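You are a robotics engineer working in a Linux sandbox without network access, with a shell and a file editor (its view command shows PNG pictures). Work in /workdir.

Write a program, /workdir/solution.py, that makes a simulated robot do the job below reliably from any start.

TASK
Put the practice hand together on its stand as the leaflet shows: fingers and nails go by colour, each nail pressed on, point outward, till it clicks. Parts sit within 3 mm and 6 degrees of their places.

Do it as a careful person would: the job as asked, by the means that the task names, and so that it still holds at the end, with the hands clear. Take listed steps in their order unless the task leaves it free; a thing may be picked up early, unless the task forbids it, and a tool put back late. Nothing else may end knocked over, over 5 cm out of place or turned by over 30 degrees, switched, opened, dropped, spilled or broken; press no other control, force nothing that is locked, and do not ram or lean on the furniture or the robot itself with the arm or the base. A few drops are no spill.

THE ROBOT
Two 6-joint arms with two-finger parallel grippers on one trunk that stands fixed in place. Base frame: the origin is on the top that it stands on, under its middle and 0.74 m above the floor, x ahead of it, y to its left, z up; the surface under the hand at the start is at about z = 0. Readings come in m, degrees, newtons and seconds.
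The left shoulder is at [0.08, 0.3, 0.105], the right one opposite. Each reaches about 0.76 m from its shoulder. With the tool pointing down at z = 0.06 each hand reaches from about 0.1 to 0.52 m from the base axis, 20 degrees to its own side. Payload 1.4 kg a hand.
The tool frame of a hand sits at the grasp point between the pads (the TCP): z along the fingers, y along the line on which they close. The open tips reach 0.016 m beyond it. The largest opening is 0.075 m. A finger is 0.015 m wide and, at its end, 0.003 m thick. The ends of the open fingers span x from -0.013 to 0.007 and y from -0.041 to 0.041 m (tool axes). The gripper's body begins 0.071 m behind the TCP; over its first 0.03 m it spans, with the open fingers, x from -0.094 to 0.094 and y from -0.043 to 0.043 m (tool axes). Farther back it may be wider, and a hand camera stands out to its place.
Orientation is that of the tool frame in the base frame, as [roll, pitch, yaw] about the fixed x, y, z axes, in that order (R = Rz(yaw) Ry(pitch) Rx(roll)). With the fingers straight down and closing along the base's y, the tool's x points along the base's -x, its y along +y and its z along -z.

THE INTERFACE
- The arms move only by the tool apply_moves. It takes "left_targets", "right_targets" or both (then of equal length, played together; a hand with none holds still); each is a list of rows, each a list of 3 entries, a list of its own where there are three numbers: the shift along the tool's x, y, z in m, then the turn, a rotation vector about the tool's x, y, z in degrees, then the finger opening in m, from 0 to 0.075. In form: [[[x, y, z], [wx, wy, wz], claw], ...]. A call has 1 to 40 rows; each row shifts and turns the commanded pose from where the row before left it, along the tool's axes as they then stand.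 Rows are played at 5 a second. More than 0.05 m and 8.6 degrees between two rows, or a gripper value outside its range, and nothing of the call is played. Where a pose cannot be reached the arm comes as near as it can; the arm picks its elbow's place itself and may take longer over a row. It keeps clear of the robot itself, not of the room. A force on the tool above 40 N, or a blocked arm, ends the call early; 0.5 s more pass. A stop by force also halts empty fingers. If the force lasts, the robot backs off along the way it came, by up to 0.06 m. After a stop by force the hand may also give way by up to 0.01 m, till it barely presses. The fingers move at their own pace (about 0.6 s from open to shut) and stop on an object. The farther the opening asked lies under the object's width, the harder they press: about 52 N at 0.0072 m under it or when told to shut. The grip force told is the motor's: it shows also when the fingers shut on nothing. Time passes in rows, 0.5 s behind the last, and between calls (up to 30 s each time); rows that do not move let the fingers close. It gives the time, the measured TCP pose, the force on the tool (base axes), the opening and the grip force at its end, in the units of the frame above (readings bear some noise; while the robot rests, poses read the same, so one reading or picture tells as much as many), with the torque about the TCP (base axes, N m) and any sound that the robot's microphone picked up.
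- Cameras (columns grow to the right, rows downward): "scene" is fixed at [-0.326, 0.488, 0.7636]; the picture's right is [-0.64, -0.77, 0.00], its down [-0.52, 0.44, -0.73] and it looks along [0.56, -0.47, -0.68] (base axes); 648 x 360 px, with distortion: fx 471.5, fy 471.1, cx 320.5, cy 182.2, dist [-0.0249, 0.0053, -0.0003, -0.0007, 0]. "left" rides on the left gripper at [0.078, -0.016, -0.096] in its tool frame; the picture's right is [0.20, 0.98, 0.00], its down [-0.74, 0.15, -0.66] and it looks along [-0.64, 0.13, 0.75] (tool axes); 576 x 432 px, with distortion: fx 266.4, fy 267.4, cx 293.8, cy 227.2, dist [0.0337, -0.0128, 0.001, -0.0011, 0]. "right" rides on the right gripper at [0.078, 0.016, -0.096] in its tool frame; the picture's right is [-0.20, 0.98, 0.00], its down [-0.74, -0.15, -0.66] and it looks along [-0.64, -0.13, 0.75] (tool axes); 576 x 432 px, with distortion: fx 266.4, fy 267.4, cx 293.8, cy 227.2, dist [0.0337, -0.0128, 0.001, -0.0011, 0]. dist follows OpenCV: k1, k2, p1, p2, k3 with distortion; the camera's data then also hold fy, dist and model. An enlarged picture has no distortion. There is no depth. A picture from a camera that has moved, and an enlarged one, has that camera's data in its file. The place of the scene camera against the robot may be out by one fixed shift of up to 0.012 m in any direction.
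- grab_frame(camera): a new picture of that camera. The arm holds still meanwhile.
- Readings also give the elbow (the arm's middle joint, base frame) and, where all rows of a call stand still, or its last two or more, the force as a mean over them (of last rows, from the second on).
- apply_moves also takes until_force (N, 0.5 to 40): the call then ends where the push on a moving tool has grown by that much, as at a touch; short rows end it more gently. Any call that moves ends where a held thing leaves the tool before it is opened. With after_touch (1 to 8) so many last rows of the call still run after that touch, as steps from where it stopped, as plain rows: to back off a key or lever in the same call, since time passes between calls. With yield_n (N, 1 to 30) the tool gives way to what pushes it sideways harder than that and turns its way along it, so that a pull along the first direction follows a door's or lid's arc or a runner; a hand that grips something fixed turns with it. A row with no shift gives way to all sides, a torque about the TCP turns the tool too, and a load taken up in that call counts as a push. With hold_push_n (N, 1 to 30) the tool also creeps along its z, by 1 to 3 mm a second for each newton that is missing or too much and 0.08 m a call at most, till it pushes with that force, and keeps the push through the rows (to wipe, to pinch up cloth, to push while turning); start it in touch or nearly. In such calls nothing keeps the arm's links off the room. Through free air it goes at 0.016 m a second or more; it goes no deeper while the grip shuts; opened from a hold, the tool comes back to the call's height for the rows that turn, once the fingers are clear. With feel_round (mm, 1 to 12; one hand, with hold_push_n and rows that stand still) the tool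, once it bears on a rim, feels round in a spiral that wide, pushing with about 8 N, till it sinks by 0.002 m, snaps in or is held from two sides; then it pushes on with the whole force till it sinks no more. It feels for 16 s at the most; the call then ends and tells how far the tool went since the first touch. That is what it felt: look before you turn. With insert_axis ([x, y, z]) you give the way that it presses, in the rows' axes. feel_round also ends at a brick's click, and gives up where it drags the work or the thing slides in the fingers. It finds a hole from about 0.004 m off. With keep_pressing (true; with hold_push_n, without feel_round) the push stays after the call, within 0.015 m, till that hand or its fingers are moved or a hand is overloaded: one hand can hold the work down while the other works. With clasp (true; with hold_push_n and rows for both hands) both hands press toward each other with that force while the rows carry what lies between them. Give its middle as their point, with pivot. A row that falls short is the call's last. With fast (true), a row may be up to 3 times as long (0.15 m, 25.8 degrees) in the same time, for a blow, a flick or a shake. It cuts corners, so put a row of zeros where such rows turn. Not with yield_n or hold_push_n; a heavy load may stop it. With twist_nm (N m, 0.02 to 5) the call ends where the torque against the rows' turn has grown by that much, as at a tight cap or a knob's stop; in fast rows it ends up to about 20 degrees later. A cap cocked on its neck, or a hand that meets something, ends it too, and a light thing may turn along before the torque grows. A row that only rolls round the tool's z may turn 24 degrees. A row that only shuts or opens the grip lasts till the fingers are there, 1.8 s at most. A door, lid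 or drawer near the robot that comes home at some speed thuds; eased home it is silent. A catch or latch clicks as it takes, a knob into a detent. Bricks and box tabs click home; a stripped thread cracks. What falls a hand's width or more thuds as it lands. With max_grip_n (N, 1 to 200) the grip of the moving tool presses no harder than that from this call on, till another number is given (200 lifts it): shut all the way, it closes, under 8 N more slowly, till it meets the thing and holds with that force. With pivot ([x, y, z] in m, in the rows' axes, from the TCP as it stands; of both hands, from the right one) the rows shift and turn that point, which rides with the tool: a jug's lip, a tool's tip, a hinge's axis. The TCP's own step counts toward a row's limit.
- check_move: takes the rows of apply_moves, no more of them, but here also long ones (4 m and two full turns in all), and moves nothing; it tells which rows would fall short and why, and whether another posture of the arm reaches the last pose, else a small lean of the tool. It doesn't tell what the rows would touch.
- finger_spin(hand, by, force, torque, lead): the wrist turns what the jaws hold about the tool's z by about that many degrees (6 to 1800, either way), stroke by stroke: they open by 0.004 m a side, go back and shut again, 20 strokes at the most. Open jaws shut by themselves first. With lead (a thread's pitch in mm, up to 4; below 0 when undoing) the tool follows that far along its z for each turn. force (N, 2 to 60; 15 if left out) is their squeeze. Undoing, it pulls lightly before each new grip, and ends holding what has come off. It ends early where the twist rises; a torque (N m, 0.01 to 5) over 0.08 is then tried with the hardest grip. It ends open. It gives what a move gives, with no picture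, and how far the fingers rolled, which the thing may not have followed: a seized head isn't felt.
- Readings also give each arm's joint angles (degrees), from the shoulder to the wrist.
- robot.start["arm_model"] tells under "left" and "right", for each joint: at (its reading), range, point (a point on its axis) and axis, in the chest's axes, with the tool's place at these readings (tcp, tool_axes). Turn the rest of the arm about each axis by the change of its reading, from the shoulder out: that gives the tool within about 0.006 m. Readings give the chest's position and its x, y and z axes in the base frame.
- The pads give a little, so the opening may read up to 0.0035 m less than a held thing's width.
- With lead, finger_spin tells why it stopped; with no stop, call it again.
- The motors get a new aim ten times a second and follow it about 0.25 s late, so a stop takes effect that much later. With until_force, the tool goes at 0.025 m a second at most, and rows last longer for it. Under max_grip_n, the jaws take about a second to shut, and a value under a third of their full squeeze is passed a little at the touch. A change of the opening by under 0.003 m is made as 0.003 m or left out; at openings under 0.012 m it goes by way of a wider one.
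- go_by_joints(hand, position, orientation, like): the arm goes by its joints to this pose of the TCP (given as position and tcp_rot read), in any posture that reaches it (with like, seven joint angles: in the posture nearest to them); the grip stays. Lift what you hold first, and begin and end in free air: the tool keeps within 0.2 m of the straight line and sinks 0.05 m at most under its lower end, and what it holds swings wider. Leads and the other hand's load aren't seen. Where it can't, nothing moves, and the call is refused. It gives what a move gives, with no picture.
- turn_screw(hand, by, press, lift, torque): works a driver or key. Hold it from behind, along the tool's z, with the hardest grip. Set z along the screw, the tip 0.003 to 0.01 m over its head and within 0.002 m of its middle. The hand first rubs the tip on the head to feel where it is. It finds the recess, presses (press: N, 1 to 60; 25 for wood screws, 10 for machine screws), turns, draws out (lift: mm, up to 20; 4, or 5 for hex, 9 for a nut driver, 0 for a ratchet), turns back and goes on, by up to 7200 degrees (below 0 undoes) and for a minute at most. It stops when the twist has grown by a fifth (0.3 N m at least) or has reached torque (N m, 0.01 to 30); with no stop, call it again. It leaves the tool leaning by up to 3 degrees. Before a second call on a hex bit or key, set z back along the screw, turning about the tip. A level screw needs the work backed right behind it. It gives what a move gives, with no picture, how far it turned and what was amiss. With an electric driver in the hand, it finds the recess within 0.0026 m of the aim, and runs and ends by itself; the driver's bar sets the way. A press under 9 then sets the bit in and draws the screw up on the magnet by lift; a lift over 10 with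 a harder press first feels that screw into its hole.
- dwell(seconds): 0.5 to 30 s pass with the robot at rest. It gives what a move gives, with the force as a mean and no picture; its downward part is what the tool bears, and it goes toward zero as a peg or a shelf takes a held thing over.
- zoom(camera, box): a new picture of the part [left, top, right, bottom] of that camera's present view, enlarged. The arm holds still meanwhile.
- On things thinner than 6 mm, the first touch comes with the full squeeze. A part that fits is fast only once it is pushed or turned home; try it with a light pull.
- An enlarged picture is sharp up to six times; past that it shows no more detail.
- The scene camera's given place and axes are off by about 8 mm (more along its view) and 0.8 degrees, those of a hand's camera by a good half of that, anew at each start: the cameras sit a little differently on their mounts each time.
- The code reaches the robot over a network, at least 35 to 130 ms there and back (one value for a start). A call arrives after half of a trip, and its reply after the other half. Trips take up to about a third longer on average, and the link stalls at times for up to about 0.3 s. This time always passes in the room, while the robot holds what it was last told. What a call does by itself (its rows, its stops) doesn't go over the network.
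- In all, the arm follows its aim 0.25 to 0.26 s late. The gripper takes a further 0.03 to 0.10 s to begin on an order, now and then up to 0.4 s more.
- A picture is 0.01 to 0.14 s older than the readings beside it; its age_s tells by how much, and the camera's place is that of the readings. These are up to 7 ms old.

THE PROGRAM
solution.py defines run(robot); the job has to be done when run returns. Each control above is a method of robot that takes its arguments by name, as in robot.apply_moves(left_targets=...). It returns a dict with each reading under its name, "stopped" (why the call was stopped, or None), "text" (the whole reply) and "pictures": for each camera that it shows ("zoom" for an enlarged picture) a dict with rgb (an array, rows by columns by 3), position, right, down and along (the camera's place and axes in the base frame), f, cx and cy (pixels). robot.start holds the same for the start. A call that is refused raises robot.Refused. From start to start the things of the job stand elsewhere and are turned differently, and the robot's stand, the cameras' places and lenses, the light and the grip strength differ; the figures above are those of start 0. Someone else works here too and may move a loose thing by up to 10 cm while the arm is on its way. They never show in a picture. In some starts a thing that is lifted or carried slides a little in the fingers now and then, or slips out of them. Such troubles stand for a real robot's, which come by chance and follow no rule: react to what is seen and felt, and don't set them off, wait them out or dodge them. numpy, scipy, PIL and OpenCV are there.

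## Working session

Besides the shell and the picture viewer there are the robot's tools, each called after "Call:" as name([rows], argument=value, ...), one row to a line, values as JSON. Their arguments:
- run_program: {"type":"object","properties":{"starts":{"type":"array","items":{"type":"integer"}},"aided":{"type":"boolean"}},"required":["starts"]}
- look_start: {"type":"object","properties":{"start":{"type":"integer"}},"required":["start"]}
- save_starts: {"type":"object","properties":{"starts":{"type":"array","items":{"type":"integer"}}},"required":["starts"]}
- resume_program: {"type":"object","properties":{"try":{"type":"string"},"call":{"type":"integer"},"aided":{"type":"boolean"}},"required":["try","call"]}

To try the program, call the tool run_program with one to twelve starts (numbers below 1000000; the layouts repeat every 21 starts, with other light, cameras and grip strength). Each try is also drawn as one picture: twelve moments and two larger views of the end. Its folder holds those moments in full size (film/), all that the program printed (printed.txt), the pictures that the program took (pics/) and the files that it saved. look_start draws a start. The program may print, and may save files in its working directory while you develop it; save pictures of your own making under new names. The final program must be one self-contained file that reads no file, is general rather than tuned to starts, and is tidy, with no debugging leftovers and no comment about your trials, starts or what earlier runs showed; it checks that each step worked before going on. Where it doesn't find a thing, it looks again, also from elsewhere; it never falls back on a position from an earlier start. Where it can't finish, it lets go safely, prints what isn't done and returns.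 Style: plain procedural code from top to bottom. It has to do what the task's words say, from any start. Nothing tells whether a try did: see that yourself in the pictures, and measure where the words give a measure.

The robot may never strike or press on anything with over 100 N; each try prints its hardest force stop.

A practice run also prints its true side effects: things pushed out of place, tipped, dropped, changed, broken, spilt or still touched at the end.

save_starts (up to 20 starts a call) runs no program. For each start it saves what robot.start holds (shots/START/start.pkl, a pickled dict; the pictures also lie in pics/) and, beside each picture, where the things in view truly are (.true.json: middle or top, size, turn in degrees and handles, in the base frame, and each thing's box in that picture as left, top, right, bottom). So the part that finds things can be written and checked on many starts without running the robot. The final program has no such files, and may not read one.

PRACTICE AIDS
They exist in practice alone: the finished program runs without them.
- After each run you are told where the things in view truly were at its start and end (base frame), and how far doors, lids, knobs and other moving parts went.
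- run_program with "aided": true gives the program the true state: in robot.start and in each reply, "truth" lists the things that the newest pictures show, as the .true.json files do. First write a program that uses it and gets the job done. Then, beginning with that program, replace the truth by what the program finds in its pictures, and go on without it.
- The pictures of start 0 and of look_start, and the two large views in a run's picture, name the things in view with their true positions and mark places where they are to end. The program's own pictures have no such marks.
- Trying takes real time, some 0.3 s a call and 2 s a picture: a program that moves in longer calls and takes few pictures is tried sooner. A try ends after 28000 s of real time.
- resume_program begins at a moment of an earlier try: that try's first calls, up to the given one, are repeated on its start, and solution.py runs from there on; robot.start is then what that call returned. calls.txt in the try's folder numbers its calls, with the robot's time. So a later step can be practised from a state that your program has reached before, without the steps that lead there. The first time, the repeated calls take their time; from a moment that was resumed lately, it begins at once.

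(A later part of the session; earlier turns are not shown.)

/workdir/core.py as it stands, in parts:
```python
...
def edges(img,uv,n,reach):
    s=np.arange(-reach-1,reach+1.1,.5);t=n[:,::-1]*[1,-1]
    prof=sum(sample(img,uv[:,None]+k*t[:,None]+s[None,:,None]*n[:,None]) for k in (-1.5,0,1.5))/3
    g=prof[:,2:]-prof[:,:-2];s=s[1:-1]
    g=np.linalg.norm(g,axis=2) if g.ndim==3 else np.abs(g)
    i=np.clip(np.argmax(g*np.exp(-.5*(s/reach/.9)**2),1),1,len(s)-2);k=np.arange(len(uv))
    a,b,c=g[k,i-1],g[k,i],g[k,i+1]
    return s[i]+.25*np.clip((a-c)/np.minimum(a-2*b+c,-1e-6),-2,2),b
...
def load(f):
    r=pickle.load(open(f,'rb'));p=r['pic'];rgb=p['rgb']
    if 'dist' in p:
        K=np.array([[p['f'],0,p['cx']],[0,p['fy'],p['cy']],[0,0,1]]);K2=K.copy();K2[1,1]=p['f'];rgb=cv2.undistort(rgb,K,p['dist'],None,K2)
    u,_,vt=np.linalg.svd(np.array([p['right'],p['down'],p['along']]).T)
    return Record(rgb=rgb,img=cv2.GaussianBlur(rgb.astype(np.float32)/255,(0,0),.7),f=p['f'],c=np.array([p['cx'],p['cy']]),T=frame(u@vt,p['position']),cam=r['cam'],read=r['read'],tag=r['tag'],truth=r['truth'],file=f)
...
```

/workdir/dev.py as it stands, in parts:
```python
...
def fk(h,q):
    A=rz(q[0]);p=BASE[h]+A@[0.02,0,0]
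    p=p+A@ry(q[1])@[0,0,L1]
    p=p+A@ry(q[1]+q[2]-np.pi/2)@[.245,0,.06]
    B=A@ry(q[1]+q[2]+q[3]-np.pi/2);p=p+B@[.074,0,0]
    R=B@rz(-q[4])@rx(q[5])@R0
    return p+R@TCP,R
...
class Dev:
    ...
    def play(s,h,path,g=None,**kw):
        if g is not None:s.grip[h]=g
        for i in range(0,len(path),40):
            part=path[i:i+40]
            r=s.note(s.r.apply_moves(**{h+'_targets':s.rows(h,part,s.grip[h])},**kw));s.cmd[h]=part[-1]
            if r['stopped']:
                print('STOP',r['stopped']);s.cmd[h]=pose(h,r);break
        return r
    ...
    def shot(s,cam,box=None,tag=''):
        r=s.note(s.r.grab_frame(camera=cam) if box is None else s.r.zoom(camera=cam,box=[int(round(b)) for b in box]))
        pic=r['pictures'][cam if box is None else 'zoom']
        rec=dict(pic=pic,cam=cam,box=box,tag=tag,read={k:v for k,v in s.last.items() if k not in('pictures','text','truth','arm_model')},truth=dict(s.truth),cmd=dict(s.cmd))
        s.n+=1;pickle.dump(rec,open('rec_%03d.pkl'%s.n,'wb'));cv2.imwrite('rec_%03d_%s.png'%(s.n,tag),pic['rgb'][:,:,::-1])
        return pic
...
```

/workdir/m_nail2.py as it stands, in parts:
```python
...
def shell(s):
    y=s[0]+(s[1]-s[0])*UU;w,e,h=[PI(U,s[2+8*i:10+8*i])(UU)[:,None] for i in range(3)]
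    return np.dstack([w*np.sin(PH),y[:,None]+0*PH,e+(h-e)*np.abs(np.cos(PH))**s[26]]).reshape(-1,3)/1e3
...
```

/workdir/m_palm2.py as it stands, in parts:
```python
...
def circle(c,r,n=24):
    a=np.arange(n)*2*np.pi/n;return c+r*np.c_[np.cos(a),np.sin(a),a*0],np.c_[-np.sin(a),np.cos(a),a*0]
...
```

Call:
run_program(starts=[1], aided=true)

```text
start 1: the program ran to its end; ended at 201 s after 244 calls; force stops 0; side effects: none; picture: runs/013_start1/film.png
truly, at the start (base frame, m): hand stand middle [0.508, -0.066, 0.015], turned 9.0 degrees; practice palm middle [0.712, 0.081, 0.011], turned -6.0 degrees; red ball thumb middle [0.04, 0.122, 0.008], turned -101.0 degrees; yellow ball finger middle [0.3, 0.124, 0.008], turned 8.0 degrees; green ball finger middle [0.092, -0.014, 0.008], turned -22.0 degrees; blue ball finger middle [0.352, 0.148, 0.008], turned 15.0 degrees; purple ball finger middle [0.226, 0.085, 0.008], turned 3.0 degrees; red almond nail middle [0.336, 0.011, 0.006], turned -155.0 degrees; yellow almond nail middle [0.176, 0.032, 0.006], turned 51.0 degrees; green almond nail middle [0.377, 0.07, 0.006], turned 52.0 degrees; blue almond nail middle [0.277, -0.236, 0.006], turned 4.0 degrees; purple almond nail middle [0.203, -0.147, 0.006], turned 79.0 degrees; leaflet middle [0.58, -0.344, 0.133], turned 175.0 degrees; tip holder middle [0.245, -0.047, 0.01], turned 0.0 degrees
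truly, at the end (base frame, m): hand stand middle [0.508, -0.066, 0.015], turned 9.0 degrees; practice palm middle [0.712, 0.081, 0.011], turned -6.0 degrees; red ball thumb middle [0.04, 0.122, 0.008], turned -101.0 degrees; yellow ball finger middle [0.3, 0.124, 0.008], turned 8.0 degrees; green ball finger middle [0.092, -0.014, 0.008], turned -22.0 degrees; blue ball finger middle [0.352, 0.148, 0.008], turned 15.0 degrees; purple ball finger middle [0.226, 0.085, 0.008], turned 3.0 degrees; red almond nail middle [0.336, 0.011, 0.006], turned -155.0 degrees; yellow almond nail middle [0.176, 0.032, 0.006], turned 51.0 degrees; green almond nail middle [0.377, 0.07, 0.006], turned 52.0 degrees; blue almond nail middle [0.277, -0.236, 0.006], turned 4.0 degrees; purple almond nail middle [0.203, -0.147, 0.006], turned 79.0 degrees; leaflet middle [0.58, -0.344, 0.133], turned 175.0 degrees; tip holder middle [0.245, -0.047, 0.01], turned 0.0 degrees
04 -0.22 -0.37 -0.48 -0.27 -0.31 -0.66 -0.27  0.01  0.2   0.42  0.25  0.65  0.39 -0.34]
force [1.0, 0.4, -1.1]
0 [ 0.46  0.27  0.25  0.11 -0.08 -0.15 -0.19 -0.21 -0.24 -0.25 -0.35 -0.22 -0.13 -0.05 -0.    0.12  0.21 -0.3 ]
1 [1.13 1.15 1.3  1.15 0.99 0.76 0.69 0.56 0.33 0.23 0.12 0.18 0.34 0.56 0.69 0.82 0.94 0.07]
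2 [-0.25 -0.48 -0.51 -0.52 -0.77 -0.76 -0.82 -0.91 -1.01 -1.16 -0.8  -0.83 -0.68 -0.49 -0.33 -0.21 -0.37 -0.94]
3 [ 0.18  0.63  0.4   0.34  0.06  0.1   0.54  0.1  -0.05 -0.07 -0.09  0.29  0.68  1.12  0.72  0.26  0.65 -0.27]
4 [ 0.31  0.5   0.11 -0.21 -0.21 -0.   -0.11 -0.34 -0.56 -0.29 -0.57 -0.02  0.26  0.21  0.64  0.16  0.53 -0.1 ]
5 [ 0.42  0.49  0.56  0.11 -0.26 -0.35 -0.2  -0.3  -0.29 -0.47 -0.52 -0.14  0.24  0.31  0.36  0.51  0.18 -0.2 ]
force [-0.4, 0.2, 0.5]
33.0 [ 0.7 -0.5  5.1] [-0.2, -0.1, 0.5] None
31.0 [ 0.5 -0.3  5.6] [-0.4, 0.4, 0.5] None
29.0 [ 1.  -0.3  4.7] [0.8, 0.9, 0.5] None
27.0 [ 1.  -0.1  5.6] [0.4, -0.4, 0.0] None
25.0 [ 0.7 -0.4  6.1] [0.5, -0.3, 0.8] None
23.0 [0.7 0.  6.2] [1.0, -0.3, 0.0] None
21.0 [0.6 0.1 5.5] [0.5, -0.3, 0.3] None
19.0 [1.  0.3 5.7] [0.7, 0.3, 0.5] None
17.0 [1.1 0.1 5.1] [0.3, 0.3, -0.1] None
15.0 [ 0.  -0.8  4.5] [-0.1, 0.8, -0.3] None
13.0 [ 0.8 -0.2  4.8] [-0.2, 0.6, 0.2] None
11.0 [ 0.9 -0.1  4.8] [-0.5, 0.0, 0.9] None
9.0 [0.7 0.  4.6] [0.1, 0.7, 1.1] None
7.0 [ 0.9 -0.1  4.9] [0.2, -0.1, -0.3] None
5.0 [1.  0.  4.4] [-1.0, 0.7, 0.1] None
3.0 [ 0.  -0.5  3.7] [-0.4, 0.1, 0.6] None
rest [-3.7 -3.  -5.2] [0.0, -0.2, -1.3]
2 [0.3307 0.4995 0.0054] [-0.4, 0.0, 1.1] 190.2
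rest [-2.6 -3.  -4.7] [0.4, -0.1, -1.4]
4 [0.3301 0.4992 0.0055] [-1.0, -0.3, 1.1] 195.5
rest [-2.8 -3.1 -3.4] [0.4, 0.8, -0.7]
8 [0.3304 0.5001 0.0073] [-0.1, -0.7, 0.4] 200.8
t: 200.8
left_position: [0.3304, 0.5001, 0.0073]
left_tcp_rot: [-179.9, 0.7, -160.0]
left_wrist_force: [-0.1, -0.7, 0.4]
left_wrist_torque: [-0.03, 0.0, -0.02]
left_opening: 0.0
left_finger_force: 41.5
left_joint angles: [-34.7, 27.2, 0.0, 97.9, 54.2, 89.8, -14.7]
left_elbow: [0.1761, 0.38, 0.3399]
right_position: [0.3883, -0.2211, 0.1205]
right_tcp_rot: [-180.0, -1.5, 179.9]
right_wrist_force: [0.2, -0.5, 0.2]
right_wrist_torque: [0.0, 0.0, 0.02]
right_opening: 0.075
right_finger_force: 0.1
right_joint angles: [11.9, 25.9, 0.0, 74.0, 81.6, 89.7, 11.9]
right_elbow: [0.1919, -0.2721, 0.3431]
left joints allow a turn about the tool's z of: [100.0, -140.0]
chest position: [-0.0, 0.0001, 0.1049]
chest axes: [[1.0, 0.0, 0.0], [0.0, 1.0, 0.0], [0.0, 0.0, 1.0]]
```

```bash
cd /workdir && head -8 runs/013_start1/printed.txt
```

```text
0 [ 0.28  0.29  0.34  0.2   0.13  0.01 -0.05 -0.14 -0.26 -0.22 -0.24 -0.05 -0.08  0.05  0.11  0.17  0.28 -0.21]
1 [ 0.98  1.04  1.2   0.98  0.85  0.7   0.52  0.49  0.28  0.17 -0.01  0.16  0.28  0.44  0.5   0.72  0.84 -0.01]
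2 [-0.   -0.22 -0.53 -0.7  -0.55 -0.78 -0.53 -0.46 -0.58 -0.84 -0.92 -0.74 -0.59 -0.42 -0.34 -0.18 -0.21 -0.57]
3 [ 0.27  0.39  0.13 -0.07  0.06 -0.38 -0.2  -0.13 -0.53 -0.26  0.2   0.4   0.53  0.41  0.19  0.5   0.27 -0.09]
4 [ 0.37  0.45  0.34 -0.06 -0.17 -0.35 -0.55 -0.35 -0.58 -0.3  -0.51 -0.11  0.17  0.26  0.34  0.43  0.41 -0.43]
5 [ 0.24  0.04  0.32 -0.04 -0.22 -0.37 -0.48 -0.27 -0.31 -0.66 -0.27  0.01  0.2   0.42  0.25  0.65  0.39 -0.34]
force [1.0, 0.4, -1.1]
0 [ 0.46  0.27  0.25  0.11 -0.08 -0.15 -0.19 -0.21 -0.24 -0.25 -0.35 -0.22 -0.13 -0.05 -0.    0.12  0.21 -0.3 ]
```

```bash
cd /workdir && cat > src/10_geometry.py <<'EOF'
"""Put the practice hand together on its stand: palm, then fingers, then nails.

Poses are 4x4 matrices in metres. One Kalman filter holds the arms' joint errors, the
cameras' mounts and the poses of all things; every picture of a known shape refines it.
"""
from types import SimpleNamespace as Record

import cv2
import numpy as np
from scipy.interpolate import PchipInterpolator
from scipy.spatial import ConvexHull
from scipy.spatial.transform import Rotation

MM = 0.001
DEG = np.pi / 180
X, Y, Z = 0, 1, 2


# ---------------------------------------------------------------- geometry

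def shift(x=0.0, y=0.0, z=0.0):
    x, y, z = np.broadcast_arrays(x, y, z)
    pose = np.tile(np.eye(4), x.shape + (1, 1))
    pose[..., :3, 3] = np.stack([x, y, z], -1)
    return pose


def spin(axis, angle):
    angle = np.asarray(angle, float)
    pose = np.tile(np.eye(4), angle.shape + (1, 1))
    a, b = (axis + 1) % 3, (axis + 2) % 3
    pose[..., a, a] = pose[..., b, b] = np.cos(angle)
    pose[..., b, a] = np.sin(angle)
    pose[..., a, b] = -pose[..., b, a]
    return pose


def frame(axes, origin):
    pose = np.eye(4)
    pose[:3, :3], pose[:3, 3] = axes, origin
    return pose


def inverse(pose):
    return np.linalg.inv(pose)


def carry(pose, points):
    """Points (n x 3) seen from the frame that the pose, or each of many poses, is given in."""
    return np.asarray(points, float) @ np.swapaxes(pose[..., :3, :3], -1, -2) + pose[..., None, :3, 3]


def nudged(pose, step):
    """The pose shifted and turned about its own origin by a six-vector in the outer axes."""
    step = np.asarray(step, float)
    turn = Rotation.from_rotvec(step[..., 3:].reshape(-1, 3)).as_matrix().reshape(step.shape[:-1] + (3, 3))
    result = pose + np.zeros(step.shape[:-1] + (4, 4))
    result[..., :3, :3] = turn @ pose[..., :3, :3]
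    result[..., :3, 3] += step[..., :3]
    return result


def step_between(start, end):
    """The six-vector that nudges start into end."""
    turn = end[..., :3, :3] @ np.swapaxes(start[..., :3, :3], -1, -2)
    turn = Rotation.from_matrix(turn.reshape(-1, 3, 3)).as_rotvec().reshape(turn.shape[:-2] + (3,))
    return np.concatenate([end[..., :3, 3] - start[..., :3, 3], turn], -1)


def raised(pose, height):
    return shift(z=height) @ pose


def heading(pose):
    """How far the pose's y axis is turned from the base's y axis, seen from above."""
    return np.arctan2(-pose[..., 0, 1], pose[..., 1, 1])


def length(vectors):
    return np.linalg.norm(vectors, axis=-1)


def unit(vectors):
    return vectors / np.maximum(length(vectors), 1e-12)[..., None]


def combinations(*ranges):
    return [values.ravel() for values in np.meshgrid(*ranges, indexing="ij")]


def ring(x, y, z, radius, count=20):
    angles = np.arange(count) * 2 * np.pi / count
    return np.c_[x + radius * np.cos(angles), y + radius * np.sin(angles), np.full(count, z)]


def box(xs, ys, zs):
    return np.stack(combinations(xs, ys, zs), -1).astype(float)


def prism(corners, bottom, top):
    return np.array([(x, y, z) for x, y in np.asarray(corners)[:, :2] for z in (bottom, top)], float)


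def solid(corners):
    """The faces of the convex hull of corners in mm, as rows of outward normal and offset in m."""
    return np.unique(ConvexHull(np.asarray(corners) * MM).equations.round(6), axis=0)


def gap_to(faces, points):
    """About how far points lie outside a solid; below zero inside it."""
    return (points @ faces[:, :3].T + faces[:, 3]).max(-1)


def hides(faces, eye, points, margin):
    """Whether a solid, grown by margin, lies between the eye and each point."""
    start = faces[:, :3] @ eye + faces[:, 3] - margin
    slope = (points - eye) @ faces[:, :3].T
    reach = -start / np.where(np.abs(slope) < 1e-12, 1e-12, slope)
    enters = np.where(slope < 0, reach, 0).max(-1)
    leaves = np.where(slope >= 0, reach, np.inf).min(-1)
    return (enters < leaves) & (enters < 1)

EOF
cat > src/20_shapes.py <<'EOF'

# ---------------------------------------------------------------- shapes
# Sizes in this section are in mm. A shape has solids, for sight lines and clearance, and
# marks: convex outlines that show in a picture as a step of a known tone.

COLOURS = ("red", "yellow", "green", "blue", "purple")
TONES = {"red": (2, -1, -1), "yellow": (1, 1, -2), "green": (-3, 2, 1), "blue": (-1, 0, 1),
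         "purple": (1, -2, 1), "skin": (3, -1, -2), "dark": (-1, -1, -1), "bright": (1, 1, 1)}

PLATE_TOP = 12
PIN_TOP = 29
PIN_MIDDLE = (8.5, -40.0)
HOLES = (-19.05, 19.05)
PALM_TOP = 20.8
DOTS = {"red": (-33.07, -1.42, 20.0), "yellow": (-26.41, 42.43, 19.75), "green": (-8.05, 47.83, 21.5),
        "blue": (9.97, 45.11, 21.55), "purple": (26.10, 35.71, 20.15)}
SOCKETS = {"red": (-45.2, 4.97, 62.2), "yellow": (-31.77, 55.55, 22.2), "green": (-9.13, 61.6, 4.5),
           "blue": (13.03, 58.64, -12.8), "purple": (33.43, 47.48, -32.0)}
SLOT_PLACES = {"red": 45.6, "yellow": 65.6, "green": 74.6, "blue": 67.6, "purple": 51.6}
FINGER_WIDTHS = {"red": 17.4, "yellow": 17.0, "green": 17.4, "blue": 16.8, "purple": 16.0}
BED_TOP = 11.5
TAB_MIDDLE = -3.5
TAB_DEPTH = 5.8
NAIL_WIDTH = 15.4


def mark(corners, tone, count, noise=0.1, keep=None):
    return Record(corners=np.asarray(corners, float) * MM, tone=unit(np.array(TONES[tone], float)),
                  count=count, noise=noise * MM, keep=keep)


def shape(solids, marks):
    corners = np.vstack(solids) * MM
    return Record(solids=[solid(part) for part in solids], marks=marks,
                  corners=corners[ConvexHull(corners).vertices])


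def stand_shape():
    rim = np.vstack([ring(x, y, 0, 20) for x in (-87.5, 87.5) for y in (-106.5, 106.5)])
    plate = prism(rim, 0, PLATE_TOP - 0.5)
    x, y = PIN_MIDDLE
    pins = [box((x - 3.5, x + 3.5), (y + at - 3.5, y + at + 3.5), (PLATE_TOP, PIN_TOP - 2)) for at in HOLES]
    heads = [np.vstack([ring(x, y + at, PIN_TOP, 2.6), ring(x, y + at, PIN_TOP - 1.5, 4)]) for at in HOLES]
    return shape([plate] + pins, [mark(plate, "dark", 120, 0.5)] + [mark(head, "bright", 16, 0.3) for head in heads])


def holder_shape():
    plate = box((-110, 110), (-22, 22), (0, 5))
    posts = [box((x - 4.5, x + 4.5), (-11, 4), (5, 20)) for x in range(-88, 89, 44)]
    return shape([plate] + posts, [mark(plate, "bright", 80, 0.6)])


def palm_shape():
    wrist = box((-22.3, 22.3), (-74.5, -30), (0, 18))
    back = prism([(23, -33), (33, -21), (41, 46), (32, 57), (10, 67), (-14, 68), (-39, 58), (-40, 22), (-23, -33)], 0, 18)
    heel = prism([(-23, -33), (-57, 4), (-51, 14), (-40, 22), (0, 0)], 0, 18)
    dots = [mark(ring(*DOTS[colour], 4.06), colour, 16) for colour in COLOURS]
    holes = [mark(ring(0, y, PALM_TOP, 4.68), "dark", 16, 0.2) for y in HOLES]
    return shape([wrist, back, heel], dots + holes)


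def finger_section(y, width, top, corner=4.5):
    angles = np.linspace(0, np.pi / 2, 5)
    xs = width / 2 - corner + corner * np.cos(angles)
    drops = corner - corner * np.sin(angles)
    return [(side * x, y, z) for x, drop in zip(xs, drops) for side in (-1, 1) for z in (drop, top - drop)]


def finger_shape(colour):
    """The origin lies under the ball's middle, with y toward the tip."""
    slot, width = SLOT_PLACES[colour], FINGER_WIDTHS[colour]
    levels = ((0, 3.5), (3, 5), (7, 6.2), (9.6, 6.4), (12, 5.9), (14, 4.6), (15.4, 2.7), (16, 0.5))
    ball = np.vstack([ring(0, 0, z, radius) for z, radius in levels])
    neck = box((-4.1, 4.1), (4, 14), (0, 12))
    body = finger_section(14, width, 16) + finger_section(slot - 10.5, 15.6, 16)
    nose = [(slot - 10.5, 15.5), (slot + 4, 15.3), (slot + 7.5, 13.4), (slot + 10, 8.6), (slot + 11, 4.4)]
    tip = [corner for y, across in nose for corner in finger_section(y, across, BED_TOP, 2)]
    return shape([ball, neck, body, tip], [
        mark(ball, colour, 32, 0.15, lambda at: at[:, Y] < 3.5 * MM),
        mark(box((-2.1, 2.1), (slot - 4.8, slot + 4.8), (BED_TOP,)), "dark", 28),
        mark(body, "skin", 40, 0.25, lambda at: np.abs(at[:, Y] / MM - (slot + 3.5) / 2) < (slot - 28) / 2),
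        mark(tip, "skin", 32, 0.25, lambda at: at[:, Y] > (slot - 9) * MM)])


def nail_shell(steps, arcs):
    """Points on a nail's shell. The origin is the middle of its rim, with y toward the point."""
    stations = (0, 0.04, 0.12, 0.3, 0.55, 0.75, 0.9, 1)
    half_widths = (2.32, 5.04, 6.94, 7.65, 7.67, 7.01, 5.47, 2.65)
    heights = (2.7, 4.91, 5.96, 6.37, 6.06, 5.73, 4.97, 2.97)
    along = (1 - np.cos(np.linspace(0, np.pi, steps)))[:, None] / 2
    around = np.linspace(-np.pi / 2, np.pi / 2, arcs)
    x = PchipInterpolator(stations, half_widths)(along) * np.sin(around)
    z = PchipInterpolator(stations, heights)(along) * np.abs(np.cos(around)) ** 0.65
    return np.stack(np.broadcast_arrays(x, 27.7 * (along - 0.5), z), -1).reshape(-1, 3)


def nail_shape(colour):
    tab = box((-1.5, 1.5), (TAB_MIDDLE - 4.2, TAB_MIDDLE + 4.2), (-TAB_DEPTH, 0))
    return shape([nail_shell(7, 5), tab], [mark(nail_shell(19, 13), colour, 72, 0.12)])


def seat_on_stand():
    return shift(PIN_MIDDLE[X] * MM, PIN_MIDDLE[Y] * MM, PLATE_TOP * MM)


def seat_on_palm(colour):
    x, y, angle = SOCKETS[colour]
    return shift(x * MM, y * MM) @ spin(Z, angle * DEG)


def seat_on_finger(colour):
    return shift(0, (SLOT_PLACES[colour] - TAB_MIDDLE) * MM, (BED_TOP - 1) * MM)


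# A jaw's outline in the tool frame, as x, distance from its inner face, and z: down the outer
# edge on the camera's side, round the tip, and back up the slanted edge.
JAW_OUTLINE = np.array([(7.77, 15.38, -34), (7.48, 10.52, -22), (7.24, 7.13, -13.25), (6.93, 5.52, -3),
                        (7.07, 2.33, 13.96), (6, 0, 14.47), (-5.2, -0.19, 13.74), (-26.9, 0.54, -11),
                        (-48.35, 2.11, -35)])
JAW_SLICES = ((14.3, -5, 2.3), (-3, -20, 5.5), (-13, -29, 7.2), (-34, -48, 15.4), (-71, -80, 24))
JAW_FRONT = 7.2
JAW_REACH = 14.5 * MM
WIDE_OPEN = 0.075


def jaw_solids(opening):
    """Each jaw as a stack of wedges."""
    return [solid([(x, side * (opening / 2 / MM + y), z) for z, back, thick in pair
                   for x in (back, JAW_FRONT) for y in (0, thick)])
            for side in (-1, 1) for pair in zip(JAW_SLICES, JAW_SLICES[1:])]

EOF
cat > src/30_arm.py <<'EOF'

# ---------------------------------------------------------------- arm model

UPPER_ARM = 0.264
FOREARM = (0.245, 0.06)
WRIST = 0.074
SHOULDER_OUT = 0.02
FLANGE = spin(Y, np.pi / 2) @ shift(0.044, 0, 0.1663)
JOINT_LOW = np.array([-140, -60, 22, -83, -80, -112]) * DEG
JOINT_HIGH = np.array([140, 105, 130, 83, 80, 112]) * DEG
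# Link masses in kg, the joints' give in radians per N m, and their usual errors and friction bands.
MASSES = (1.47, 0.98, 0.47, 0.40, 0.5)
GIVE = np.array([0, 0.16, 0.08, 0.7, 0.4, 0]) * DEG
BIAS_SPREAD = np.array([0.8, 1.4, 1.4, 1.6, 1.5, 2.5]) * DEG
USUAL_BIAS = np.array([0, -1.3, 0.5, -0.6, 0, 0]) * DEG
SLACK_SPREAD = np.array([0.08, 0.04, 0.05, 0.1, 0.1, 0.25]) * DEG
FRICTION_BAND = np.array([0.22, 0.45, 0.28, 0.2, 0.35, 0.35]) * DEG
BASE_PLAY = 0.14 * DEG


def links(base, q):
    """The frames of shoulder, elbow, wrist, neck and tool at joint angles q (... x 6)."""
    q = np.moveaxis(np.asarray(q), -1, 0)
    shoulder = shift(*base) @ spin(Z, q[0]) @ shift(SHOULDER_OUT) @ spin(Y, q[1])
    elbow = shoulder @ shift(z=UPPER_ARM) @ spin(Y, q[2] - np.pi / 2)
    wrist = elbow @ shift(FOREARM[0], 0, FOREARM[1]) @ spin(Y, q[3])
    neck = wrist @ shift(WRIST) @ spin(Z, -q[4])
    return shoulder, elbow, wrist, neck, neck @ spin(X, q[5]) @ FLANGE


def joints_for(base, tool):
    """Joint angles that put the tool at a pose, or at each of many; NaN where it is too far."""
    neck = tool @ inverse(FLANGE)
    out = neck[..., :3, 3] - base
    swing = np.arctan2(out[..., Y], out[..., X])
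    axes = spin(Z, -swing) @ neck
    pitch = np.arctan2(-axes[..., 2, 0], axes[..., 0, 0])
    pitch = np.where(pitch < -np.pi / 2, pitch + 2 * np.pi, pitch)
    radius = length(out[..., :2]) - SHOULDER_OUT - WRIST * np.cos(pitch)
    height = out[..., Z] + WRIST * np.sin(pitch)
    forearm = np.hypot(*FOREARM)
    cosine = (radius ** 2 + height ** 2 - UPPER_ARM ** 2 - forearm ** 2) / (2 * UPPER_ARM * forearm)
    bend = np.where(np.abs(cosine) < 1, np.arccos(np.clip(cosine, -1, 1)), np.nan)
    lean = np.arctan2(radius, height) - np.arctan2(forearm * np.sin(bend), UPPER_ARM + forearm * np.cos(bend))
    elbow = bend + np.arctan2(FOREARM[1], FOREARM[0])
    return np.stack([swing, lean, elbow, pitch + np.pi / 2 - lean - elbow,
                     np.arcsin(np.clip(-axes[..., 1, 0], -1, 1)),
                     np.arctan2(-axes[..., 1, 2], axes[..., 1, 1])], -1)


def joint_room(q):
    """How far the tightest joint is from its limit; below zero beyond it."""
    return np.nan_to_num(np.minimum(q - JOINT_LOW, JOINT_HIGH - q).min(-1), nan=-1.0)


def droop(base, q):
    """How far each joint gives under the arm's own weight."""
    shoulder, elbow, wrist, neck, tool = links(base, q)
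    places = [pose[..., :3, 3] for pose in (shoulder, elbow, wrist, neck)]
    middles = [(places[0] + places[1]) / 2, (places[1] + places[2]) / 2, 0.2 * places[2] + 0.8 * places[3],
               places[3] + 0.01 * tool[..., :3, Z], places[3] + 0.08 * tool[..., :3, Z]]
    axes = [shoulder[..., :3, Y]] * 3 + [-neck[..., :3, Z]]
    torques = np.zeros(np.shape(q))
    for joint, (place, axis) in enumerate(zip(places, axes)):
        lever = sum(mass * (middle - place) for mass, middle in zip(MASSES[joint:], middles[joint:]))
        torques[..., joint + 1] = (np.cross(lever, (0, 0, -9.81)) * axis).sum(-1)
    return torques * GIVE


def joint_errors(arm, q, errors=None):
    """True minus read joint angles. An arm's errors are its six biases, six slacks and its base's play."""
    errors = arm.errors if errors is None else errors
    total = errors[..., :6] + errors[..., 6:12] + droop(arm.base, q)
    total[..., 0] += errors[..., 12] * arm.play
    return total


def tool_pose(arm, errors=None):
    return links(arm.base, arm.q + joint_errors(arm, arm.q, errors))[-1]


def readings_for(arm, tool):
    """What the joints have to read for the tool truly to be at a pose."""
    q = joints_for(arm.base, tool)
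    return q - joint_errors(arm, q)

EOF
cat > src/40_filter.py <<'EOF'

# ---------------------------------------------------------------- what is known, and how well

def claim_slots(job, spreads):
    """Make room in the filter for more unknowns."""
    first = len(job.covariance)
    job.covariance = np.pad(job.covariance, (0, len(spreads)))
    slots = np.arange(first, first + len(spreads))
    job.covariance[slots, slots] = np.square(spreads)
    return slots


def new_body(job, name, kind, form=None, colour=None):
    """Something with a pose: in the base frame, or in the tool frame while a hand has it."""
    body = Record(name=name, kind=kind, shape=form, colour=colour, pose=None, hand=None, seated=False,
                  slots=claim_slots(job, np.zeros(6)))
    job.bodies.append(body)
    return body


def spread(x, y, z, about_x, about_y, about_z):
    """Standard deviations of a pose, given in mm and degrees."""
    return np.array([x * MM, y * MM, z * MM, about_x * DEG, about_y * DEG, about_z * DEG])


def assume(job, body, pose, spreads, hand=None):
    """Forget what was known of a body's pose and begin anew from a guess."""
    body.pose, body.hand = pose, hand
    job.covariance[body.slots, :] = job.covariance[:, body.slots] = 0
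    job.covariance[body.slots, body.slots] = np.square(spreads)


def loosen(job, body, spreads):
    job.covariance[body.slots, body.slots] += np.square(spreads)


def place_of(body, changes=None):
    """A body's pose in the base frame, if need be for each row of changes to the unknowns."""
    pose = body.pose if changes is None else nudged(body.pose, changes[..., body.slots])
    if body.hand is None:
        return pose
    errors = None if changes is None else body.hand.errors + changes[..., body.hand.slots]
    return tool_pose(body.hand, errors) @ pose


def slopes_of(job, pose_for):
    """A pose that depends on the unknowns, and its slopes by them (6 x unknowns)."""
    poses = pose_for(np.vstack([np.zeros(len(job.covariance)), 1e-6 * np.eye(len(job.covariance))]))
    return poses[0], step_between(poses[0], poses[1:]).T / 1e-6


def rebase(job, body, pose_for, spreads, hand=None):
    """Give a body a pose that follows from other unknowns, keeping the ties between them."""
    pose, slopes = slopes_of(job, pose_for)
    ties = slopes @ job.covariance
    job.covariance[body.slots, :] = ties
    job.covariance[:, body.slots] = ties.T
    job.covariance[np.ix_(body.slots, body.slots)] = ties @ slopes.T + np.diag(np.square(spreads))
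    body.pose, body.hand = pose, hand


def attach(job, body, arm, spreads):
    rebase(job, body, lambda changes: inverse(place_of(arm.jaws, changes)) @ place_of(body, changes), spreads, arm)
    arm.load = body


def detach(job, arm, spreads):
    body, arm.load = arm.load, None
    rebase(job, body, lambda changes: place_of(body, changes), spreads)


def sighting(job, camera, body):
    """A body's expected pose before a camera, with its slopes and covariance."""
    pose, slopes = slopes_of(job, lambda changes: inverse(place_of(camera, changes)) @ place_of(body, changes))
    return pose, slopes, slopes @ job.covariance @ slopes.T + 1e-12 * np.eye(6)


def apply_changes(job, changes):
    for arm in job.arms:
        arm.errors = arm.errors + changes[arm.slots]
    for body in job.bodies:
        if body.pose is not None:
            body.pose = nudged(body.pose, changes[body.slots])


def learn(job, camera, body, seen, information):
    """Take in a body's pose before a camera, known with this information matrix."""
    total = np.zeros(len(job.covariance))
    for _ in range(3):
        expected, slopes, prior = sighting(job, camera, body)
        gain = job.covariance @ slopes.T @ np.linalg.solve(np.eye(6) + information @ prior, information)
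        changes = gain @ (step_between(expected, seen) + slopes @ total) - total
        apply_changes(job, changes)
        total += changes
    job.covariance -= gain @ slopes @ job.covariance
    job.covariance = (job.covariance + job.covariance.T) / 2


def note_joints(job, arm, path):
    """Follow an arm along read joint angles; what was learnt of its slack fades as it moves."""
    path = np.vstack([arm.q, path])
    for turn in np.diff(path[:, 0]):
        arm.play = np.clip(arm.play - turn / BASE_PLAY, -1, 1)
    moved = np.maximum(np.abs(path - arm.q).max(0) - 0.06 * DEG, 0)
    kept = np.exp(-moved / (4 * DEG) - moved.sum() / (60 * DEG))
    slots = arm.slots[6:12]
    arm.errors[6:12] *= kept
    job.covariance[slots, :] *= kept[:, None]
    job.covariance[:, slots] *= kept
    job.covariance[slots, slots] += (1 - kept ** 2) * SLACK_SPREAD ** 2
    job.covariance[arm.slots[:6], arm.slots[:6]] += (0.015 * DEG) ** 2 * moved.sum()
    arm.q = path[-1]

EOF
cat > src/50_seeing.py <<'EOF'

# ---------------------------------------------------------------- pictures

def picture_pose(picture):
    left, _, right = np.linalg.svd(np.array([picture["right"], picture["down"], picture["along"]]).T)
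    return frame(left @ right, picture["position"])


def take_view(job, camera, window=None):
    """An undistorted picture of a window of a camera's view, or of all of it."""
    window = [0, 0, *camera.size] if window is None else window
    picture = job.robot.zoom(camera=camera.name, box=[int(round(edge)) for edge in window])["pictures"]["zoom"]
    if camera.hand:
        read = picture_pose(picture) @ inverse(camera.nominal)
        note_joints(job, camera.hand, joints_for(camera.hand.base, read))
    image = cv2.GaussianBlur(picture["rgb"].astype(np.float32) / 255, (0, 0), 0.7)
    return Record(camera=camera, image=image, focal=picture["f"], centre=np.array([picture["cx"], picture["cy"]]),
                  size=np.array(image.shape[1::-1]), pose=place_of(camera))


def project(lens, points):
    """Pixels of points that are given in the frame of a camera or view."""
    return points[..., :2] / np.maximum(points[..., 2:], 1e-3) * lens.focal + lens.centre


def pixels_of(view, points):
    return project(view, carry(inverse(view.pose), points))


def within(lens, pixels, border=2):
    return ((pixels > border) & (pixels < lens.size - 1 - border)).all(-1)


def view_of(job, camera, points, margin):
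    """A picture enlarged on points in the base frame, with a margin in m round them."""
    seen = carry(inverse(place_of(camera)), points)
    pixels = np.clip(project(camera, seen), 0, camera.size)
    low, high = pixels.min(0), pixels.max(0)
    border = margin * camera.focal / max(seen[:, Z].mean(), 0.05)
    half = camera.size / 2 * np.clip(((high - low + 2 * border) / camera.size).max(), 1 / 6, 1)
    middle = np.clip((low + high) / 2, half, camera.size - half)
    return take_view(job, camera, [*(middle - half), *(middle + half)])


def sample(image, pixels):
    """An image's values at any array of pixel places."""
    flat = pixels.reshape(-1, 2).astype(np.float32)
    padded = np.pad(flat, ((0, -len(flat) % 1024), (0, 0))).reshape(-1, 1024, 2)
    values = cv2.remap(image, padded, None, cv2.INTER_LINEAR, borderMode=cv2.BORDER_REPLICATE)
    return values.reshape((-1,) + image.shape[2:])[:len(flat)].reshape(pixels.shape[:-1] + image.shape[2:])


def solids_of(body):
    return jaw_solids(body.hand.opening) if body.kind == "jaws" else body.shape.solids


def in_sight(job, eye, points, ignored=(), margin=0.4 * MM):
    """Whether no known thing lies between an eye and each point, all in the base frame."""
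    clear = np.ones(len(points), bool)
    for body in job.bodies:
        if body.kind == "camera" or body.pose is None or any(body is other for other in ignored):
            continue
        back = inverse(place_of(body))
        local_eye, local = carry(back, [eye])[0], carry(back, points)
        short = local + unit(local_eye - local) * (1.2 * MM + 3 * margin)
        for faces in solids_of(body):
            clear &= ~hides(faces, local_eye, short, margin)
    return clear


# ---------------------------------------------------------------- fitting shapes to pictures

def hull_outline(view, pose, part):
    """Evenly spaced points round a mark's outline, in the body's frame, and their outward normals."""
    pixels = project(view, carry(pose, part.corners))
    order = cv2.convexHull(pixels.astype(np.float32), returnPoints=False)[:, 0]
    following = np.roll(order, -1)
    sides = pixels[following] - pixels[order]
    ends = np.cumsum(length(sides))
    places = (np.arange(part.count) + 0.5) / part.count * ends[-1]
    side = np.searchsorted(ends, places)
    share = 1 - (ends[side] - places) / np.maximum(length(sides[side]), 1e-9)
    depths = carry(pose, part.corners)[:, Z]
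    near, far = depths[order[side]], depths[following[side]]
    share = (share * near / (share * near + (1 - share) * far))[:, None]
    points = part.corners[order[side]] * (1 - share) + part.corners[following[side]] * share
    kept = part.keep(points) if part.keep else np.ones(len(points), bool)
    return points[kept], unit(sides[side][kept, ::-1] * (1, -1))


def jaw_outline(view, pose, arm):
    counts = (5, 4, 4, 8, 2, 4, 7, 7)
    points, ahead = [], []
    for side in (-1, 1):
        corners = JAW_OUTLINE * MM * (1, side, 1) + (0, side * arm.opening / 2, 0)
        face_shows = arm.opening > 0.03 and arm.opening / 2 - side * arm.camera.nominal[Y, 3] > 0.012
        for start, end, count in zip(corners, corners[1:], counts if face_shows else counts[:5]):
            points += [start + (end - start) * (k + 0.5) / count for k in range(count)]
            ahead += [unit(end - start) * 0.1 * MM] * count
    points = np.array(points)
    along = unit(project(view, carry(pose, points + ahead)) - project(view, carry(pose, points)))
    return points, along[:, ::-1] * (1, -1)


def outline(job, view, body, pose):
    """The points of a body's marks that should show in a view, with normal, tone and noise of each."""
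    if body.kind == "jaws":
        points, normals = jaw_outline(view, pose, body.hand)
        tones, noise = np.zeros((len(points), 3)), np.full(len(points), 0.15 * MM)
        shows = np.ones(len(points), bool)
    else:
        parts = [hull_outline(view, pose, part) for part in body.shape.marks]
        counts = [len(part[0]) for part in parts]
        points, normals = (np.vstack(column) for column in zip(*parts))
        tones = np.repeat([part.tone for part in body.shape.marks], counts, 0)
        noise = np.repeat([part.noise for part in body.shape.marks], counts)
        eye = inverse(pose)[:3, 3]
        shows = in_sight(job, view.pose[:3, 3], carry(view.pose @ pose, points), [body])
        for faces in body.shape.solids:
            shows &= ~hides(faces, eye, points + unit(eye - points) * MM, -0.5 * MM)
    seen = carry(pose, points)
    shows &= within(view, project(view, seen), 4) & (seen[:, Z] > 0.03)
    return Record(points=points[shows], normals=normals[shows], tones=tones[shows], noise=noise[shows])


def find_edges(view, pixels, line, reach):
    """For each outline point, how far along its normal the best fitting edge lies, and its strength."""
    stride = max(0.5, reach.max() / 24)
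    offsets = np.arange(-reach.max() - 2 * stride, reach.max() + 2.5 * stride, stride)
    across = pixels[:, None] + offsets[:, None] * line.normals[:, None]
    along = line.normals[:, None, ::-1] * (1, -1)
    profiles = sum(sample(view.image, across + side * along) for side in (-1.5, 0, 1.5)) / 3
    inner, outer, offsets = profiles[:, :-4], profiles[:, 4:], offsets[2:-2]
    ratio = np.log((inner + 0.04) / (outer + 0.04))
    match = (unit(ratio) * line.tones[:, None]).sum(-1)
    match = np.where(line.tones.any(-1)[:, None], np.clip(3 * match - 0.2, 0, 1), 1)
    strength = length(np.sqrt(inner + 0.02) - np.sqrt(outer + 0.02)) * match
    favoured = strength * np.exp(-0.7 * (offsets / reach[:, None]) ** 2) * (np.abs(offsets) <= reach[:, None])
    best = np.clip(favoured.argmax(1), 1, len(offsets) - 2)
    before, peak, after = (strength[np.arange(len(best)), best + k] for k in (-1, 0, 1))
    fine = np.clip((before - after) / np.minimum(2 * (before - 2 * peak + after), -1e-6), -1, 1)
    return offsets[best] + stride * fine, peak


def pixel_slopes(view, pose, points):
    """Pixels of a body's points and their slopes by a nudge of its pose (points x 2 x 6)."""
    pixels = project(view, carry(nudged(pose, np.vstack([np.zeros(6), 1e-6 * np.eye(6)])), points))
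    return pixels[0], np.moveaxis(pixels[1:] - pixels[0], 0, -1) / 1e-6


def best_offset(view, pixels, line, radius):
    """The shift in the picture, up to a radius, that lays an outline best on edges."""
    stride = max(1.0, radius / 14)
    shifts = np.stack(combinations(*[np.arange(-radius, radius + stride, stride)] * 2), -1)
    image = np.log(cv2.GaussianBlur(view.image, (0, 0), stride) + 0.04)
    places, out = pixels + shifts[:, None], (1 + stride) * line.normals
    ratio = sample(image, places - out) - sample(image, places + out)
    steps = np.where(line.tones.any(-1), (ratio * line.tones).sum(-1), length(ratio))
    score = np.clip(steps, -0.1, 0.4).mean(1) * np.exp(-0.15 * (length(shifts) / radius) ** 2)
    return shifts[score.argmax()]


def fit_outline(job, view, body, expected, prior, start=None):
    """Fit a body's pose before the camera to the edges in a view, within what was expected."""
    pose, pull = expected if start is None else start, np.linalg.inv(prior)
    line = outline(job, view, body, pose)
    if len(line.points) < 12:
        return None
    if start is None:
        pixels, slopes = pixel_slopes(view, pose, line.points)
        middle = slopes.mean(0)
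        scatter = middle @ prior @ middle.T
        offset = best_offset(view, pixels, line, np.clip(3.5 * np.sqrt(np.linalg.eigvalsh(scatter)[-1]), 4, 90))
        pose = nudged(pose, prior @ middle.T @ np.linalg.solve(scatter + np.eye(2), offset))
    for reach in (2.5, 1.6, 1.0, 0.7, 0.5, 0.5):
        line = outline(job, view, body, pose)
        if len(line.points) < 12:
            return None
        scale = view.focal / carry(pose, line.points)[:, Z]
        noise = np.hypot(line.noise * scale, 0.4)
        pixels = project(view, carry(pose, line.points))
        offsets, strength = find_edges(view, pixels, line, np.maximum(reach * MM * scale, 3 * noise))
        targets = pixels + offsets[:, None] * line.normals
        trust = np.clip((strength - 0.015) / 0.05, 0, 1)
        for _ in range(3):
            pixels, slopes = pixel_slopes(view, pose, line.points)
            slopes = (slopes * line.normals[..., None]).sum(1)
            misses = ((targets - pixels) * line.normals).sum(1)
            weights = trust / (1 + (misses / (noise * 4 * reach)) ** 2) ** 2 / noise ** 2 / 4
            # A blurred edge may lie a little inside or outside the true one, all round alike.
            shared = weights @ slopes / (weights.sum() + (body.kind == "jaws") * 1e9 + 1 / 0.5 ** 2)
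            information = (slopes - shared).T @ (weights[:, None] * slopes)
            urge = (slopes - shared).T @ (weights * misses)
            pose = nudged(pose, np.linalg.solve(information + pull, urge - pull @ step_between(expected, pose)))
    away = step_between(expected, pose)
    information = information + 1e-4 * pull
    agree = (trust > 0.25) & (np.abs(misses) < 2.5 * noise)
    return Record(pose=pose, information=information, seen=nudged(pose, np.linalg.solve(information, pull @ away)),
                  surprise=np.sqrt(away @ pull @ away), match=agree.mean(), count=agree.sum())


def observe(job, view, body, least_match=0.55, most_surprise=6.0):
    """Look for a body in a view where it is expected; if it is there, learn from it."""
    view.pose = place_of(view.camera)
    expected, _, prior = sighting(job, view.camera, body)
    fit = fit_outline(job, view, body, expected, prior)
    if fit is None or fit.match < least_match or fit.surprise > most_surprise:
        return False
    learn(job, view.camera, body, fit.seen, fit.information)
    view.pose = place_of(view.camera)
    return True


def corners_of(body):
    return carry(place_of(body), body.shape.corners)


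def doubt_of(job, camera, body):
    """How far off a body may be from where a camera expects it, in m."""
    return np.sqrt(np.trace(sighting(job, camera, body)[2][:2, :2]))


def look_at(job, camera, body, **limits):
    margin = 4 * MM + 2.5 * doubt_of(job, camera, body)
    return observe(job, view_of(job, camera, corners_of(body), margin), body, **limits)


def calibrate_camera(job, arm):
    """Find where a hand's camera sits, from how its own jaws look, open and then shut."""
    window = np.array([0.26, 0.28, 0.76, 0.78]) * np.tile(arm.camera.size, 2)
    for opening in (WIDE_OPEN, 0.04, 0.0):
        set_opening(job, arm, opening)
        view = take_view(job, arm.camera, window)
        expected, _, prior = sighting(job, arm.camera, arm.jaws)
        line = outline(job, view, arm.jaws, expected)
        span = np.linspace(-1, 1, 25) * np.clip(3 * np.sqrt(np.trace(prior[:3, :3]) / 3), 1.5 * MM, 16 * MM)
        trials = shift(*combinations(span, span, span)) @ expected
        image = cv2.GaussianBlur(np.sqrt(view.image.mean(2)), (0, 0), 2.5)
        pixels = project(view, carry(trials, line.points))
        steps = np.abs(sample(image, pixels + 4 * line.normals) - sample(image, pixels - 4 * line.normals))
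        fit = fit_outline(job, view, arm.jaws, expected, prior, trials[np.minimum(steps, 0.15).sum(1).argmax()])
        if fit and fit.match > 0.6 and fit.surprise < 6:
            learn(job, arm.camera, arm.jaws, fit.seen, fit.information)

EOF
cat > src/60_moving.py <<'EOF'

# ---------------------------------------------------------------- moving

def read_pose(reply, side):
    turn = Rotation.from_euler("xyz", reply[side + "_tcp_rot"], degrees=True)
    return frame(turn.as_matrix(), reply[side + "_position"])


def rows_for(base, aims, opening):
    tools = links(base, aims)[-1]
    steps = step_between(np.eye(4), inverse(tools[:-1]) @ tools[1:])
    return [[step[:3].tolist(), (step[3:] / DEG).tolist(), float(opening)] for step in steps]


def send(job, arm, path, leads, **options):
    """Play one call's rows. Each joint's aim leads it by its friction band, so that it truly arrives."""
    aims = np.vstack([arm.q + arm.lead, path + leads])
    reply = job.robot.apply_moves(**{arm.side + "_targets": rows_for(arm.base, aims, arm.grip)}, **options)
    reached = joints_for(arm.base, read_pose(reply, arm.side))
    on_the_way = [] if reply["stopped"] else [q for q in path[:-1] if abs(q[0] - reached[0]) > 0.5 * DEG]
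    note_joints(job, arm, np.array(on_the_way + [reached]))
    arm.lead = np.zeros(6) if reply["stopped"] else aims[-1] - reached
    arm.opening = max(reply[arm.side + "_opening"], 0.0)
    arm.reply = reply
    return not reply["stopped"]


def follow(job, arm, path, **options):
    """Move through read joint angles, a row for each. False if the move was stopped."""
    arm.lead = np.clip(arm.lead, -1.3 * FRICTION_BAND, 1.3 * FRICTION_BAND)
    leads, lead, before = [], arm.lead, arm.q
    for q in path:
        moving = np.abs(q - before) > 0.04 * DEG
        lead = np.where(moving, np.sign(q - before) * np.maximum(FRICTION_BAND, lead * np.sign(q - before)), lead)
        leads.append(lead)
        before = np.where(moving, q, before)
    return all(send(job, arm, path[k:k + 40], leads[k:k + 40], **options) for k in range(0, len(path), 40))


def line_to(arm, tool, pace):
    """Read joint angles along a straight line of the tool, pace metres apart."""
    start = tool_pose(arm)
    step = step_between(start, tool)
    count = int(max(1, np.ceil(length(step[:3]) / pace), np.ceil(length(step[3:]) / (5 * DEG))))
    return readings_for(arm, nudged(start, np.linspace(0, 1, count + 1)[1:, None] * step))


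def glide(job, arm, tool, pace=0.02, **options):
    path = line_to(arm, tool, pace)
    return np.isfinite(path).all() and follow(job, arm, path, **options)


def settle(job, arm, tool, tolerance, tries=6):
    """Bring the tool to a pose nearby, correcting until the readings agree."""
    for _ in range(tries):
        miss = step_between(tool_pose(arm), tool)
        if length(miss[:3] * (1, 1, 0.5)) < tolerance and length(miss[3:]) < 1.2 * DEG:
            break
        if not glide(job, arm, tool, 0.01):
            return False
    return True


def sweep(arm, start, end):
    """Joint angles on the way from start to end, close enough together to be rows."""
    tools = links(arm.base, np.linspace(start, end, 21))[-1]
    steps = step_between(tools[:-1], tools[1:])
    count = 20 * max(length(steps[:, :3]).max() / 0.032, length(steps[:, 3:]).max() / (6.5 * DEG))
    return np.linspace(start, end, int(count) + 2)[1:]


def set_opening(job, arm, opening, force=200):
    """Open or shut the jaws where they are, and wait for them."""
    arm.grip = opening
    rows = 2 if force > 50 else 7
    send(job, arm, np.tile(arm.q, (rows, 1)), np.tile(arm.lead, (rows, 1)), max_grip_n=force)

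EOF
cat > src/90_job.py <<'EOF'

# ---------------------------------------------------------------- the job

def new_camera(job, name):
    picture = job.robot.start["pictures"][name]
    camera = new_body(job, name, "camera")
    camera.focal, camera.centre = picture["f"], np.array([picture["cx"], picture["cy"]])
    camera.size = np.array(picture["rgb"].shape[1::-1], float)
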